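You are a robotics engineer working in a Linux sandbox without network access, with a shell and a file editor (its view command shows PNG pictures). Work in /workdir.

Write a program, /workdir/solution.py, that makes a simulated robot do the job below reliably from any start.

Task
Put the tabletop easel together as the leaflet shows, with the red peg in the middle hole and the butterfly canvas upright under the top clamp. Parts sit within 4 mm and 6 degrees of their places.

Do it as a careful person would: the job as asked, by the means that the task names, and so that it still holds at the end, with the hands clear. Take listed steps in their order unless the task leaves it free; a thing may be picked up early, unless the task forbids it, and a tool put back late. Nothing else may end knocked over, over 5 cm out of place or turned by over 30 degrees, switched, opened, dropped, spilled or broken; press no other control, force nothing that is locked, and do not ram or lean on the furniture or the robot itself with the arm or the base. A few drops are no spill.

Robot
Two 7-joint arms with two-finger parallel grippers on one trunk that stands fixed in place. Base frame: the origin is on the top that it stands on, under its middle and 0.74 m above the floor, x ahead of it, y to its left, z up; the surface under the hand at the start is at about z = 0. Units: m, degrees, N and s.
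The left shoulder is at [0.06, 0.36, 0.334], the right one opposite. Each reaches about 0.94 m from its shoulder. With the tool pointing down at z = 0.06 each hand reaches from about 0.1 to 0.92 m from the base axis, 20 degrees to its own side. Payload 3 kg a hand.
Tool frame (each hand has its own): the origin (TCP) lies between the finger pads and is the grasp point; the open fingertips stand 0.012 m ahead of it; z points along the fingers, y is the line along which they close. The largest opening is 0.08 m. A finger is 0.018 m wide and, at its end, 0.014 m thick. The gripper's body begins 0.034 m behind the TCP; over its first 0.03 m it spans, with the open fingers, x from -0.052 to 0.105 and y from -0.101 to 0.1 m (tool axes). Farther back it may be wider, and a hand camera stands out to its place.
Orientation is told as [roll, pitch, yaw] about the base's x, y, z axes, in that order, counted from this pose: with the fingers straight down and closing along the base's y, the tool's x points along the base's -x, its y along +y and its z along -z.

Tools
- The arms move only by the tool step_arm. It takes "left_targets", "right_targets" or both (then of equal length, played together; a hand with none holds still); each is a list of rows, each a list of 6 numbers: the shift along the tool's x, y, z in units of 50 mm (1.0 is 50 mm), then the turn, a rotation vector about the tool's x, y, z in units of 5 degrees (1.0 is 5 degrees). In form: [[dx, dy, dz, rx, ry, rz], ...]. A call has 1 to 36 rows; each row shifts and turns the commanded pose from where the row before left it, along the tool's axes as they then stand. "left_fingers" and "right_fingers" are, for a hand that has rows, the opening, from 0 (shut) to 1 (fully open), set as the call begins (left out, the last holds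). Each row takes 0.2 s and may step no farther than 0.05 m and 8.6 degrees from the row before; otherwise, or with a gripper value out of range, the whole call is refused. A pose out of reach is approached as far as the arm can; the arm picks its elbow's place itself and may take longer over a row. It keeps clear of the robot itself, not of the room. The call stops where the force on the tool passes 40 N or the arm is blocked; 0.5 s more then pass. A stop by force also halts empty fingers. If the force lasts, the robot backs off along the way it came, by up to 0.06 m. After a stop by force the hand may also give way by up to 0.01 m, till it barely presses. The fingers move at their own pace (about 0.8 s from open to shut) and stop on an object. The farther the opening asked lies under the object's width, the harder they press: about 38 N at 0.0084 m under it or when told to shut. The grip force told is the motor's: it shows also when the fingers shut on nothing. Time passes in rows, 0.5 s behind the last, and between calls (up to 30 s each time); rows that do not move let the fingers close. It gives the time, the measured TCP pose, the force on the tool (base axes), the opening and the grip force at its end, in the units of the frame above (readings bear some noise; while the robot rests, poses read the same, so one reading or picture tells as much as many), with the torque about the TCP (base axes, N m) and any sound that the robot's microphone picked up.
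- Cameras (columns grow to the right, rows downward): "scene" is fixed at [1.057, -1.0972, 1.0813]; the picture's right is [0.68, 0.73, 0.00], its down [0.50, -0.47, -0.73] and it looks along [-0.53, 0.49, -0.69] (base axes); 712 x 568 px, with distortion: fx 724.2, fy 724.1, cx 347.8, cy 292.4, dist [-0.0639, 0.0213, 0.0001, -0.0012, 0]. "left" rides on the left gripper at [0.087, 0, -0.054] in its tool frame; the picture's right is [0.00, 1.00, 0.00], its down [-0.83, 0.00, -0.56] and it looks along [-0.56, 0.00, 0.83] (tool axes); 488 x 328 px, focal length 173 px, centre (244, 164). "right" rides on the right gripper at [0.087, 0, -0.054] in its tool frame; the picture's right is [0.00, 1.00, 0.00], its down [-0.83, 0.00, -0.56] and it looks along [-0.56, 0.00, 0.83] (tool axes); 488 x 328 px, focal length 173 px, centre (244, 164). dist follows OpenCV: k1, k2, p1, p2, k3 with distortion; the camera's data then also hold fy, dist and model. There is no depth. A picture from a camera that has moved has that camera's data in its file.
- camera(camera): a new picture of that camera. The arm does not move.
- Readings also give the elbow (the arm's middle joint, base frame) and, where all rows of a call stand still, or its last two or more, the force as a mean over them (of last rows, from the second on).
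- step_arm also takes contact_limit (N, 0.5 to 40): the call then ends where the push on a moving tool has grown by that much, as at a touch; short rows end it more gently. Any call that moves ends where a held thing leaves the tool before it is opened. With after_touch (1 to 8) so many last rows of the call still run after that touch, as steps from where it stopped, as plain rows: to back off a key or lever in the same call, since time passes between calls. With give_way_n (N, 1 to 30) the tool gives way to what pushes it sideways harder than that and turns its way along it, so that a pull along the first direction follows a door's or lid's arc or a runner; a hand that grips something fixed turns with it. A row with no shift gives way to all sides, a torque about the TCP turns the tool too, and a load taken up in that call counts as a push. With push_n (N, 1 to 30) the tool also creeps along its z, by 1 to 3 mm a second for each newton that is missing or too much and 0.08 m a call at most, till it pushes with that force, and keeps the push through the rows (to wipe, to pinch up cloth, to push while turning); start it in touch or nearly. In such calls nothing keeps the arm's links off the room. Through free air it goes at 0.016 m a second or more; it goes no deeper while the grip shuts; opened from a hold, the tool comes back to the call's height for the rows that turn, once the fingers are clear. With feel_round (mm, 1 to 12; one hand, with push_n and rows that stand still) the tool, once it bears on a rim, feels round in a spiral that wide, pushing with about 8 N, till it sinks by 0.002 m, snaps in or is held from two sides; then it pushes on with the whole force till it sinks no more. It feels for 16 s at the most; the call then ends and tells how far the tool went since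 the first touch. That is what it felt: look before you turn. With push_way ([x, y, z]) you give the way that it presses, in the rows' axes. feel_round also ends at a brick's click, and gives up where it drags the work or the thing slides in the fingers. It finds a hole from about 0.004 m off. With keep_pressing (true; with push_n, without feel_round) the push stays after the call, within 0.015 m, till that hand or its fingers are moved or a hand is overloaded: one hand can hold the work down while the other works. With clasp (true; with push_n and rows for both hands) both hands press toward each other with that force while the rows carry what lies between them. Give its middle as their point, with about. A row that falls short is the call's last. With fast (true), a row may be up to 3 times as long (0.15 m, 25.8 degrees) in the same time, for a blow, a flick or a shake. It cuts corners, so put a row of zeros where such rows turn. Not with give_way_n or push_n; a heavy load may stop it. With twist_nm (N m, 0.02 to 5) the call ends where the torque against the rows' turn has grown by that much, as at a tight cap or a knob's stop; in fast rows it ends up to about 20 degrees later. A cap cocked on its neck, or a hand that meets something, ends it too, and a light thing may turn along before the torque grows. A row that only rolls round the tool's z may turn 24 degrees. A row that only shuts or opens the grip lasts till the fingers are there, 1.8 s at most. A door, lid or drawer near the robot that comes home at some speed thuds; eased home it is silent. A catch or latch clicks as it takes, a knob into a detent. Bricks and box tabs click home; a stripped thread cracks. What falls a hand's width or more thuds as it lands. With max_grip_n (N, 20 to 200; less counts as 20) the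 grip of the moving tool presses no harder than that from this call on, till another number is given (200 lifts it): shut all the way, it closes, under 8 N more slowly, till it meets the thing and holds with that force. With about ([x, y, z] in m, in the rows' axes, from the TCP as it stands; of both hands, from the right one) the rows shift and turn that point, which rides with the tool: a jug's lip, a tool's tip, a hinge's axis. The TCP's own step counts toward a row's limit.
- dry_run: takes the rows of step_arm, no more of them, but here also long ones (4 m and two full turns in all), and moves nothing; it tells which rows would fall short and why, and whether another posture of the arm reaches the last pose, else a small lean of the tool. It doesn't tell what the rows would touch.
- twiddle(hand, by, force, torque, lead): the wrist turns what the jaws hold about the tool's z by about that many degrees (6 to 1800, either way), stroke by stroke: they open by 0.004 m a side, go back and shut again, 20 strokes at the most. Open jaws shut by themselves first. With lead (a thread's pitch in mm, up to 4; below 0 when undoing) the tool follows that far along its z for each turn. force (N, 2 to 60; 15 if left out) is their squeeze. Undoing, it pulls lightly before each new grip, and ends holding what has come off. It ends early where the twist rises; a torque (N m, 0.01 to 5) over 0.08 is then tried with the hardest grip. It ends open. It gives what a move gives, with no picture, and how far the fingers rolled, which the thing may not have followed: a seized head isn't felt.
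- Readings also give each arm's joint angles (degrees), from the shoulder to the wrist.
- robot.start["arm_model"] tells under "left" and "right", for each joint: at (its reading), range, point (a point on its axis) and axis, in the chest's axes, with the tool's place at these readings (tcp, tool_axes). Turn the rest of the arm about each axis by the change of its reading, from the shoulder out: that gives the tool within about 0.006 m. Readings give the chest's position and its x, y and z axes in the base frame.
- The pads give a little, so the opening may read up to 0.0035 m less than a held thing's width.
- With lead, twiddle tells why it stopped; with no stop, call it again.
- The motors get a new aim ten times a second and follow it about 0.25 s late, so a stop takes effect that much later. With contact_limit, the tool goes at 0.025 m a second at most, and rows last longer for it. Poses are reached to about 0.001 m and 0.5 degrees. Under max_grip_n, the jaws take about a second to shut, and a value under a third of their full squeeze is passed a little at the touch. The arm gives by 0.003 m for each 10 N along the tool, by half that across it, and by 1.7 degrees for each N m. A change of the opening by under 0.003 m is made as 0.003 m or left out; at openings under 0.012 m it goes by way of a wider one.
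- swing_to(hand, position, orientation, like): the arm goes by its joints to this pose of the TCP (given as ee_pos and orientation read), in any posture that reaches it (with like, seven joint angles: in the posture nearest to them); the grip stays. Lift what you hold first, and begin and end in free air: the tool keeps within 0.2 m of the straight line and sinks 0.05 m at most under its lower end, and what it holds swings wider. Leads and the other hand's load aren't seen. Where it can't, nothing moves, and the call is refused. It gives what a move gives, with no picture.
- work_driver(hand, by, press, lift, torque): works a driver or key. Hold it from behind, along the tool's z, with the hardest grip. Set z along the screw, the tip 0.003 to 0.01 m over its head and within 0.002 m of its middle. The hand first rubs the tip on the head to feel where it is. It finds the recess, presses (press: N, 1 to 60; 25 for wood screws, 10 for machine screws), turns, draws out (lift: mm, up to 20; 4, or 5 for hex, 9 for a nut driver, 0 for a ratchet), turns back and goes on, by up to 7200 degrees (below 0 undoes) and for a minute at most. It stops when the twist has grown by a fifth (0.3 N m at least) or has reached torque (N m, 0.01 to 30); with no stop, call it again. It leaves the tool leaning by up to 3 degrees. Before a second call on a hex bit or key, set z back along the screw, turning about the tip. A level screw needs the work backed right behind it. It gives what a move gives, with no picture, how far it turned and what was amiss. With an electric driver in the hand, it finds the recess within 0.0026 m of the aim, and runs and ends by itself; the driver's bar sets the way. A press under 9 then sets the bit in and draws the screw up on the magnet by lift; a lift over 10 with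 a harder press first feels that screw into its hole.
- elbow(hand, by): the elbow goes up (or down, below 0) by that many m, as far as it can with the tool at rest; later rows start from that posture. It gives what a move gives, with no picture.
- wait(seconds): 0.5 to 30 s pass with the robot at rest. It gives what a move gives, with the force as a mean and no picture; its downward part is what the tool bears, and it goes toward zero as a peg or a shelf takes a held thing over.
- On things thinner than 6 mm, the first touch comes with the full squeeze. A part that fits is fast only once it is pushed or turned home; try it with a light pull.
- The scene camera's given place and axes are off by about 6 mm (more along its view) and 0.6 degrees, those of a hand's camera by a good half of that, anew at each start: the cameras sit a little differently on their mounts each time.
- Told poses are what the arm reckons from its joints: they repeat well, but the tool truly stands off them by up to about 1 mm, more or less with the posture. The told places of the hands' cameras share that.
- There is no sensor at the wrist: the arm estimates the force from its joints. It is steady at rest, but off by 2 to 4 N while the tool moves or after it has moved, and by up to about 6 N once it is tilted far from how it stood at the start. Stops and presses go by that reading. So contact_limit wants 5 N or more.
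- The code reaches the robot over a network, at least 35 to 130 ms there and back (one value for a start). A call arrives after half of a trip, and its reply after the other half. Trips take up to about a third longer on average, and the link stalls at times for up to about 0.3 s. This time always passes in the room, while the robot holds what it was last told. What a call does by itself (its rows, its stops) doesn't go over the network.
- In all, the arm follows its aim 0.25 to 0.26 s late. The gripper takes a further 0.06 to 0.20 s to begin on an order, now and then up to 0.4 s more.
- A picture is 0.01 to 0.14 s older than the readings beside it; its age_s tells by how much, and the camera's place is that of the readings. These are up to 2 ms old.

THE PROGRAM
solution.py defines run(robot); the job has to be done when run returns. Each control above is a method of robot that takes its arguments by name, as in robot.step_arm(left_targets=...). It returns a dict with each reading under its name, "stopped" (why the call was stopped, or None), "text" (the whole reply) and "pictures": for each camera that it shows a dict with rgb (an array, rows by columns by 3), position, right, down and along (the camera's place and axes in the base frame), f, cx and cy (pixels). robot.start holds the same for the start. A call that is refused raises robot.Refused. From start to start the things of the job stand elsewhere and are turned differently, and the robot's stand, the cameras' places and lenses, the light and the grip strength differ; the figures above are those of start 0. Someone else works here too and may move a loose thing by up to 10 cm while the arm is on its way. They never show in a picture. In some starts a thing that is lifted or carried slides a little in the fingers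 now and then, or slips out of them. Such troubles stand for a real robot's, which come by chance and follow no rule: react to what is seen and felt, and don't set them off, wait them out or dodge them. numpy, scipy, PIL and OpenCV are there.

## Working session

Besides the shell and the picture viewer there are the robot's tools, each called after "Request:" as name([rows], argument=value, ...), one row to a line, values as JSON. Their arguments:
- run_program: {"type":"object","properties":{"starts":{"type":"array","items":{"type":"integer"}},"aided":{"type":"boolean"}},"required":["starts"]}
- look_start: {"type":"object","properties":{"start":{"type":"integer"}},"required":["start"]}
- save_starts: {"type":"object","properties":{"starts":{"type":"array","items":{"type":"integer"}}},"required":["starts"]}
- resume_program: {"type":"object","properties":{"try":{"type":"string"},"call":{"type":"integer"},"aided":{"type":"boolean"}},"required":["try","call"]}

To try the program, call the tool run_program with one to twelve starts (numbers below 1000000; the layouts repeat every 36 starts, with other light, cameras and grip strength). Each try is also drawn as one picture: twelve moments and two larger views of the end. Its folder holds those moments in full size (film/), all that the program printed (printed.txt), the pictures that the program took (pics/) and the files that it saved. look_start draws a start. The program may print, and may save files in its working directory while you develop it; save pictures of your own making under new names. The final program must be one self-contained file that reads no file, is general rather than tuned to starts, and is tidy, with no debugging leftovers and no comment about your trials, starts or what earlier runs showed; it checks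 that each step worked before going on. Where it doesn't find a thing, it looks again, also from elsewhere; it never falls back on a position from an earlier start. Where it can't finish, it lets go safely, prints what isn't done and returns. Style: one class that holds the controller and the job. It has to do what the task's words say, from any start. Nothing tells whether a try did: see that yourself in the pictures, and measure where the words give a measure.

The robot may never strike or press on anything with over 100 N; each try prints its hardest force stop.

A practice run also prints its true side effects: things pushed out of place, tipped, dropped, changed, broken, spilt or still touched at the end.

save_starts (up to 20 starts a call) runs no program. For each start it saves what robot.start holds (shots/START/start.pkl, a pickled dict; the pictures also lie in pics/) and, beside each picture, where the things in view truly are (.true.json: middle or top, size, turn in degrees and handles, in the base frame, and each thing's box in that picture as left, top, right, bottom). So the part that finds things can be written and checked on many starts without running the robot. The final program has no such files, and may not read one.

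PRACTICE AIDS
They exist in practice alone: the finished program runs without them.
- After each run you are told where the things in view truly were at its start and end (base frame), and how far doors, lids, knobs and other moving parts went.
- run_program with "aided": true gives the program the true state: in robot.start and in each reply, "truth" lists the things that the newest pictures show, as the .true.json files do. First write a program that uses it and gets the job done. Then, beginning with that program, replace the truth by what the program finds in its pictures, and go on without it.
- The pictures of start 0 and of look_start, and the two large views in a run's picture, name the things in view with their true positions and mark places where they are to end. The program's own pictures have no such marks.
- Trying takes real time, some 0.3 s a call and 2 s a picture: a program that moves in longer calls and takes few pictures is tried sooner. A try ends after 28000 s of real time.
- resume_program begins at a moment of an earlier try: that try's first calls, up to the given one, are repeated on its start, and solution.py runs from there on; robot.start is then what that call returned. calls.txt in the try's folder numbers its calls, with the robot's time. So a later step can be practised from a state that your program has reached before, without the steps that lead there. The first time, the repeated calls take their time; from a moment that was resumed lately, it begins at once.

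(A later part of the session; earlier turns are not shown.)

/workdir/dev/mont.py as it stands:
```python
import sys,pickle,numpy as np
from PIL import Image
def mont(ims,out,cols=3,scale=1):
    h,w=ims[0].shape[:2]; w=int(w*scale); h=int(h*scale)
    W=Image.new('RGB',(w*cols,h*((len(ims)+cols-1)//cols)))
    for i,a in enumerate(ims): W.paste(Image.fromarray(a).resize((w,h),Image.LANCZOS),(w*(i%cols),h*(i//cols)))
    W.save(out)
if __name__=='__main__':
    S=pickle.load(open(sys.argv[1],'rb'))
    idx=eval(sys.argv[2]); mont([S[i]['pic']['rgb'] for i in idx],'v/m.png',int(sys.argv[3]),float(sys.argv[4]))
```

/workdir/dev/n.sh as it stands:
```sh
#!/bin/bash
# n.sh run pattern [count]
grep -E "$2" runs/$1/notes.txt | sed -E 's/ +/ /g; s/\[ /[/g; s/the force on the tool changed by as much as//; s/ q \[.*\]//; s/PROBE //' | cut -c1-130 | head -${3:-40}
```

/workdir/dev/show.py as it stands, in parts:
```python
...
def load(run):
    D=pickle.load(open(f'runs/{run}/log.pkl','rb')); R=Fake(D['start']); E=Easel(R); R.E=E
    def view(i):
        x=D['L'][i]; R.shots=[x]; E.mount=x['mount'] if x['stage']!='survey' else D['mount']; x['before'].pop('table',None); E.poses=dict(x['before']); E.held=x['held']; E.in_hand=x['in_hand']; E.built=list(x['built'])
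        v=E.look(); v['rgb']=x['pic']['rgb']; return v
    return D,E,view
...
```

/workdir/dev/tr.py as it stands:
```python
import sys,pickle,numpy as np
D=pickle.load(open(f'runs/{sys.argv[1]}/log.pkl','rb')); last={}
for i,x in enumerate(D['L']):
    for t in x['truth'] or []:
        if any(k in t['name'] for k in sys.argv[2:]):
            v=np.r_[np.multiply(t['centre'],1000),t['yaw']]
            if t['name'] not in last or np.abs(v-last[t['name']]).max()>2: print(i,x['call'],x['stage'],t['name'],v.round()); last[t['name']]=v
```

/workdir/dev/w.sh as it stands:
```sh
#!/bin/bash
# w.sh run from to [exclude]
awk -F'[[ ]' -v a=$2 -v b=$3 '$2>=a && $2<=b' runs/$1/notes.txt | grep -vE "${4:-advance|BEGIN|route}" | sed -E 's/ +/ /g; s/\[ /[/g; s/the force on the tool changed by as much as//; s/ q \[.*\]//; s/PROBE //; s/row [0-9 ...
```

```bash
cd /workdir; grep -h "STOP" runs/052_start108/notes.txt runs/051_start104/notes.txt | grep -v "changed by" | cut -c1-220; python3 dev/tr.py 052_start114 leaflet mast; dev/n.sh 052_start114 'DROP [a-z]+ \['; dev/n.sh 052_start108 'TROUBLE|DROP [a-z]+ \[|plan_park|stand_up\] (slide.*STOPPED|STOP)|drag\] STOP' 50
```

```text
[53 stand_foot] slide err [ 0.5 -0.7  0.4 -0.   0.4 -0. ] F [-1.2, 0.7, -0.7] w 55.9 q [-42  28 -10 125  21  51  12] STOPPED
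[108 park mast] slide err [-0.5 -0.1 -0.3  0.   0.  -0.1] F [1.8, 0.5, 2.3] w 23.6 q [ 34  33  18 128  20  42  33] STOPPED
[109 park mast] slide err [-0.6 -0.2 -0.3  0.   0.  -0.1] F [2.2, 0.2, 2.2] w 23.6 q [ 34  33  18 128  20  42  33] STOPPED
[154 park mast] slide err [-0.2  0.3 -0.  -0.1  0.1  0.2] F [2.6, -0.4, 1.4] w 23.8 q [ 43  29   7 135 -11  16  60] STOPPED
[155 park mast] slide err [-0.3  0.4 -0.  -0.1  0.1  0.2] F [2.6, -0.8, 1.4] w 23.8 q [ 43  29   7 135 -11  16  60] STOPPED
[202 park mast] slide err [ 0.6  0.1  0.  -0.1  0.2 -0. ] F [0.4, -0.6, 3.0] w 23.6 q [ 72  27  -9 141  19  13  90] STOPPED
[203 park mast] slide err [ 0.5  0.   0.  -0.1  0.  -0. ] F [0.4, -0.4, 1.9] w 23.6 q [ 72  27 -10 141  19  13  90] STOPPED
[241 park mast] STOP row 9 : the held thing left the tool; the commanded pose is now the measured one [0.4, 0.1, 1.0] w 0.0 21.8 at [266.  55.  74.] t 468.6
[283 park mast] slide err [-0.8  0.4 -0.1  0.1 -0.1  0.1] F [-0.9, -0.6, 3.4] w 23.6 q [ 40  30  10 132   1  23  48] STOPPED
[284 park mast] slide err [-0.9  0.5 -0.1  0.1 -0.1  0.1] F [0.3, -0.9, 2.8] w 23.6 q [ 40  30  10 132   1  23  48] STOPPED
[325 take mast] STOP row 5 : the held thing left the tool; the commanded pose is now the measured one [0.3, 0.5, 1.9] w 0.0 20.9 at [370.  29.  62.] t 621.6
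[371 park mast] slide err [-0.3  0.3 -0.  -0.1  0.2 -0.1] F [0.2, -0.4, 3.1] w 23.5 q [ 43  27  14 139   1  19  54] STOPPED
[372 park mast] slide err [-0.2  0.4 -0.  -0.1  0.2 -0.1] F [0.3, -0.3, 2.2] w 23.5 q [ 43  27  13 139   1  19  54] STOPPED
[414 park mast] STOP row 3 : the held thing left the tool; the commanded pose is now the measured one [0.7, -0.7, 0.9] w 0.0 22.1 at [297.  38. 132.] t 765.4
[459 park mast] slide err [-0.6 -0.1 -0.1 -0.1  0.1  0.3] F [1.7, -1.8, 2.9] w 23.5 q [ 35  29  12 135 -46  16 -90] STOPPED
[460 park mast] slide err [-0.7 -0.2 -0.1 -0.1  0.1  0.2] F [1.6, -1.6, 2.7] w 23.5 q [ 35  29  12 135 -46  16 -90] STOPPED
[513 put mast] slide err [ 0.1  0.2 -0.   0.   0.1 -0.1] F [-0.7, 0.5, 2.9] w 23.6 q [ -35   22  -15   89   14  113 -146] STOPPED
[516 put mast] slide err [ 0.6  0.3 -0.6  0.2 -0.   0.1] F [-1.8, 2.8, 5.1] w 23.6 q [ -50   34  -15   74   25  127 -162] STOPPED
[517 put mast] slide err [ 0.2  0.4 -0.3  0.1  0.1  0. ] F [-1.8, 1.1, 6.0] w 23.6 q [ -50   34  -15   74   25  127 -162] STOPPED
[518 put mast] slide err [ 0.7  0.5 -0.7  0.2 -0.1  0. ] F [-3.1, 0.8, 5.4] w 23.6 q [ -50   34  -15   74   25  128 -162] STOPPED
[528 put mast] slide err [ 0.2 -0.5 -0.2 -0.1  0.   0. ] F [-1.2, 2.5, 1.6] w 23.6 q [ -36   21  -14   89   14  112 -146] STOPPED
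[533 put mast] slide err [-0.  -0.5  0.   0.1 -0.  -0. ] F [-1.6, 1.4, 4.6] w 23.6 q [ -50   33  -14   81   23  121 -164] STOPPED
[578 put ledge] STOP row 8 : the held thing left the tool; the commanded pose is now the measured one [0.3, 1.2, 1.3] w 0.0 23.7 at [ 418. -472.   59.] t 1109.4
[617 put ledge] slide err [-1.2 -0.2 -1.  -0.   0.1 -0. ] F [1.9, 0.5, 2.8] w 31.6 q [-21  32 -14 105 -16  84 -44] STOPPED
[658 stand_up] slide err [ 0.2  0.   0.1  0.3 -0.1 -0.1] F [-0.6, 1.0, 2.6] w 0.0 q [ -4  19  -1 153  37  50  27] STOPPED
[719 stand_up] STOP stopped (left hand): the force on the tool passed its limit at 40 N (the readings are from after the stop); th [1.9, 1.8, -1.3] w 0.2 22.3 at [335.  65. 485.] t 1404.9
[726 find canvas] STOP stopped (left hand): the arm was blocked (forearm on something outside); the commanded pose is now the measure [0.5, 0.2, 1.7] w 79.7 0.0 at [ 455. -284.  197.] t 1422.5
[754 put canvas] slide err [-0.2  0.6 -0.2  0.1  0.  -0.1] F [-2.7, -1.1, 4.1] w 16.7 q [-48  -2 -20 138  51  61  72] STOPPED
[769 take clamp] STOP row 7 : the held thing left the tool; the commanded pose is now the measured one [1.3, 0.3, 2.1] w 0.0 15.8 at [ 460. -182.   80.] t 1496.5
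[809 put clamp] slide err [-0.1  0.  -0.1 -0.  -0.  -0.2] F [-2.7, 1.9, 1.6] w 51.7 q [-46  27 -16  90  20 110  15] STOPPED
[29 stand_foot] STOP row 2 : the force on the tool passed its limit at 40 N (the readings are from after the [0.4, 1.1, -0.1] w 19.4 0.1 at [ 372. -614.   80.] t 49.2
[65 stand_foot] slide err [-0.1 -0.5 -0.1  0.2 -0.1 -0.1] F [0.7, -1.0, -3.7] w 56.1 q [-40  28 -11 126  21  51  12] STOPPED
[88 put mast] slide err [ 0.4 -0.3  0.  -0.1  0.1  0.1] F [1.3, -2.5, 0.0] w 23.5 q [ -36   17  -11   95   10  106 -145] STOPPED
[93 put mast] slide err [-0.  -0.7  0.1  0.   0.1 -0. ] F [1.9, -1.6, -1.2] w 23.5 q [ -49   28  -13   87   21  114 -163] STOPPED
[217 park canvas] slide err [ 0.1  0.1  0.  -0.   0.1  0.1] F [0.9, 0.1, 1.7] w 16.5 q [ 50  17  19 133 -43  53 -34] STOPPED
[218 park canvas] slide err [-0.1 -0.3 -0.   0.1  0.1  0.1] F [0.5, 1.0, 1.3] w 16.5 q [ 50  17  19 132 -43  53 -34] STOPPED
[261 take peg] slide err [-0.1 -0.3 -0.1  0.1  0.2  0.2] F [-2.4, 0.0, 4.9] w 29.3 q [ 46  16  12 162 -61  49   0] STOPPED
[289 take peg] slide err [ 0.2 -0.2  0.2 -0.1  0.1  0.2] F [-1.3, -0.2, 4.8] w 28.6 q [ 41  17  16 161 -62  50   1] STOPPED
[329 park peg] slide err [-0.2 -0.2  0.  -0.1  0.1  0. ] F [1.5, -0.1, -0.3] w 16.1 q [  -9   16   -4  158   99   14 -156] STOPPED
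[330 park peg] slide err [-0.2 -0.2  0.  -0.1  0.1  0. ] F [0.8, -0.8, 1.0] w 16.1 q [  -9   16   -4  158   99   14 -156] STOPPED
[396 put ledge] slide err [-1.3 -0.6 -0.5  0.2  0.4  0.1] F [0.4, -1.4, 2.5] w 31.7 q [-22  32 -13 104 -17  85 -43] STOPPED
[418 put canvas] slide err [-0.8 -1.  -0.7 -0.1  0.   0. ] F [0.2, -0.8, 2.9] w 16.5 q [-27  24 -12  99 -17  95 -48] STOPPED
[470 put clamp] slide err [ 0.2 -0.3  0.1 -0.2 -0.1 -0. ] F [-0.2, -1.0, 3.3] w 51.5 q [ -29  -11  -20  142  -23   35 -132] STOPPED
0 4 survey easel mast [ 309. -209.   21.  175.]
0 4 survey easel leaflet [  38. -677.  133.   89.]
22 93 put mast easel mast [ 410. -754.  242. -169.]
23 103 release mast easel mast [ 376. -739.  169. -170.]
[27 take foot] DROP foot [333. -564. 15.]
[52 put mast] DROP mast [310. -208. 98.]
[143 put ledge] DROP ledge [305. -366. 84.]
[219 put clamp] DROP clamp [317. -351. 74.]
[20 take foot] TROUBLE the foot is not where it was
[69 put mast] DROP mast [328. -249. 134.]
[71 put mast] TROUBLE the mast slipped out of the fingers
[89 pick_up mast] grip plan_parking [0. 5. 142. 47. -47. 81.] [0. 0. 0.] 24 46 [8. -4. 14. 170. 98. 24. 30.] 1
[137 pick_up mast] grip plan_parking [0. 6. 100. 69. -69. 69.] [0. 0. 0.] 24 46 [43. 19. 10. 139. -8. 22. 61.] 15
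[183 pick_up mast] grip plan_parking [0. 6. 100. 69. -69. 69.] [0. 0. 0.] 24 46 [42. 20. 9. 137. -7. 23. 57.] 13
[230 pick_up mast] grip plan_parking [0. 6. 144. 64. -64. 73.] [0. 0. 0.] 24 46 [67. 17. -3. 141. 24. 21. 88.] 15
[241 park mast] TROUBLE the mast slipped out of the fingers
[265 pick_up mast] grip plan_parking [0. 6. 191. 75. 75. -66.] [0. 0. 0.] 24 46 [55. 18. 13. 140. -25. 27. -50.] 6
[312 pick_up mast] grip plan_parking [0. 11. 191. 75. 75. -66.] [0. 0. 0.] 24 46 [37. 21. 13. 134. 2. 30. 47.] 9
[325 take mast] TROUBLE the mast slipped out of the fingers
[353 pick_up mast] grip plan_parking [0. 6. 191. 75. 75. -66.] [0. 0. 0.] 24 46 [37. 21. 13. 135. 2. 29. 48.] 4
[400 pick_up mast] grip plan_parking [0. 11. 190. 69. 69. -69.] [0. 0. 0.] 24 46 [46. 16. 11. 144. -8. 21. 65.] 6
[414 park mast] TROUBLE the mast slipped out of the fingers
[440 pick_up mast] grip plan_parking [0. 11. 191. 75. 75. -66.] [0. 0. 0.] 24 36 [39. 16. 15. 142. 6. 26. 50.] 4
[519 put mast] TROUBLE the mast did not go into its place
[578 put ledge] TROUBLE the ledge slipped out of the fingers
[632 put canvas] DROP canvas [279. -284. 144.]
[634 put canvas] TROUBLE the canvas slipped out of the fingers
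[650 pick_up canvas] grip plan_parking 0
[658 stand_up] STOP row 15 :  was asked; the commanded pose now [-0.6, 1.0, 2.6] w 0.0 24.0 at [325. -326. 25.] t 1272.7
[658 stand_up] slide err [0.2 0. 0.1 0.3 -0.1 -0.1] F [-0.6, 1.0, 2.6] w 0.0 STOPPED
[669 stand_up] TROUBLE the canvas was lost between the hands
[687 pick_up canvas] grip plan_parking 0
[719 stand_up] STOP stopped (left hand): the force on the tool passed its limit at 40 N (the readings are from after the stop); th
[769 take clamp] TROUBLE the clamp slipped out of the fingers
```

```bash
cd /workdir; head -5 runs/052_start114/calls.txt; dev/w.sh 052_start114 0 6 BEGIN; python3 - <<'E'
import sys; sys.path.insert(0,'dev')
from show import *
D,E,view=load('052_start114'); s=D['start']; print(s['right_ee_pos'],s['right_joint angles'],s['right_elbow']); print([ (t['name'],t['centre']) for t in s['truth'] if 'leaf' in t['name']])
for l in D['L'][:3]: print(l['call'],l['tool'][:3,3],l['read']['right_joint angles'],l['read']['right_elbow'],[ (t['centre'],t['yaw']) for t in l['truth'] if 'leaf' in t['name']])
import glob
f=sorted(glob.glob('runs/052_start114/film/*')); g=sorted(glob.glob('runs/052_start108/film/*')); print(f[:3],len(g))
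mont([cv2.imread(p)[...,::-1] for p in f[:2]],'v/m.png',2,1)
E
dev/w.sh 052_start108 714 727 'BEGIN|clasp'
```

```text
1 2.4 s swing_to
2 4.0 s swing_to
3 5.6 s swing_to
4 5.7 s camera
5 7.2 s swing_to
[0.4113, -0.4987, 0.2694] [29.5, -38.5, -50.5, 152.5, -34.0, 59.3, 5.1] [-0.044, -0.492, 0.614]
[('easel leaflet', [0.054, -0.682, 0.133])]
4 [ 414.3 -620.1  255.5] [-27.8, -8.1, -12.6, 138.6, 12.3, 58.7, 47.7] [0.0831, -0.392, 0.658] [([0.038, -0.677, 0.133], 89.0)]
7 [ 412.3 -591.6  300. ] [-19.7, -8.4, -10.3, 130.6, -8.2, 76.9, -16.4] [0.0869, -0.3851, 0.6588] [([0.038, -0.677, 0.133], 89.0)]
10 [ 424.1 -554.3  244.9] [-17.1, -16.1, -6.7, 150.5, -23.3, 47.1, -77.2] [0.0491, -0.3669, 0.66] [([0.038, -0.677, 0.133], 89.0)]
['runs/052_start114/film/00_0s.png', 'runs/052_start114/film/01_30s.png', 'runs/052_start114/film/02_56s.png'] 12
[715 stand_up] slide err [-0.5 0.7 0.7 -0. -0. -0.1] F [0.9, 0.1, -2.2] w 0.0 
[716 stand_up] slide err [0. -0.3 0. -0. -0. 0. ] F [-0.2, 0.2, 1.6] w 0.0 
[717 stand_up] slide err [0.3 0.5 -0.1 -0. -0. -0.1] F [1.6, 1.7, -1.0] w 0.0 
[717 stand_up] route None [2.16, 0.0] [[258, -225, 263], [314, 114, 509], [423, -70, 408], [484, 70, 497], [550, 170, 550]] 0.6
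[719 stand_up] STOP stopped (left hand): the force on the tool passed its limit at 40 N (the readings are from after the stop); th [1.9, 1.8
[725 search] refit v [156, 157] 0.79 canvas [0. -0. -0. -0. -0. -0.]
[725 search] refit v [156, 157] 0.29 canvas [-0. -1.3 2.9 -12.5 1.2 0.1]
[725 search] refit v [156, 157] 0.27 canvas [1.7 1.3 4.4 -4.1 -0.4 0.8]
[725 search] refit v [156, 157] 0.37 canvas [-4.6 -6.5 0.5 -3.8 -2. -1.1]
[725 search] found 0.63
[726 find canvas] STOP stopped (left hand): the arm was blocked (forearm on something outside); the commanded pose is now the measure [0.5, 
```

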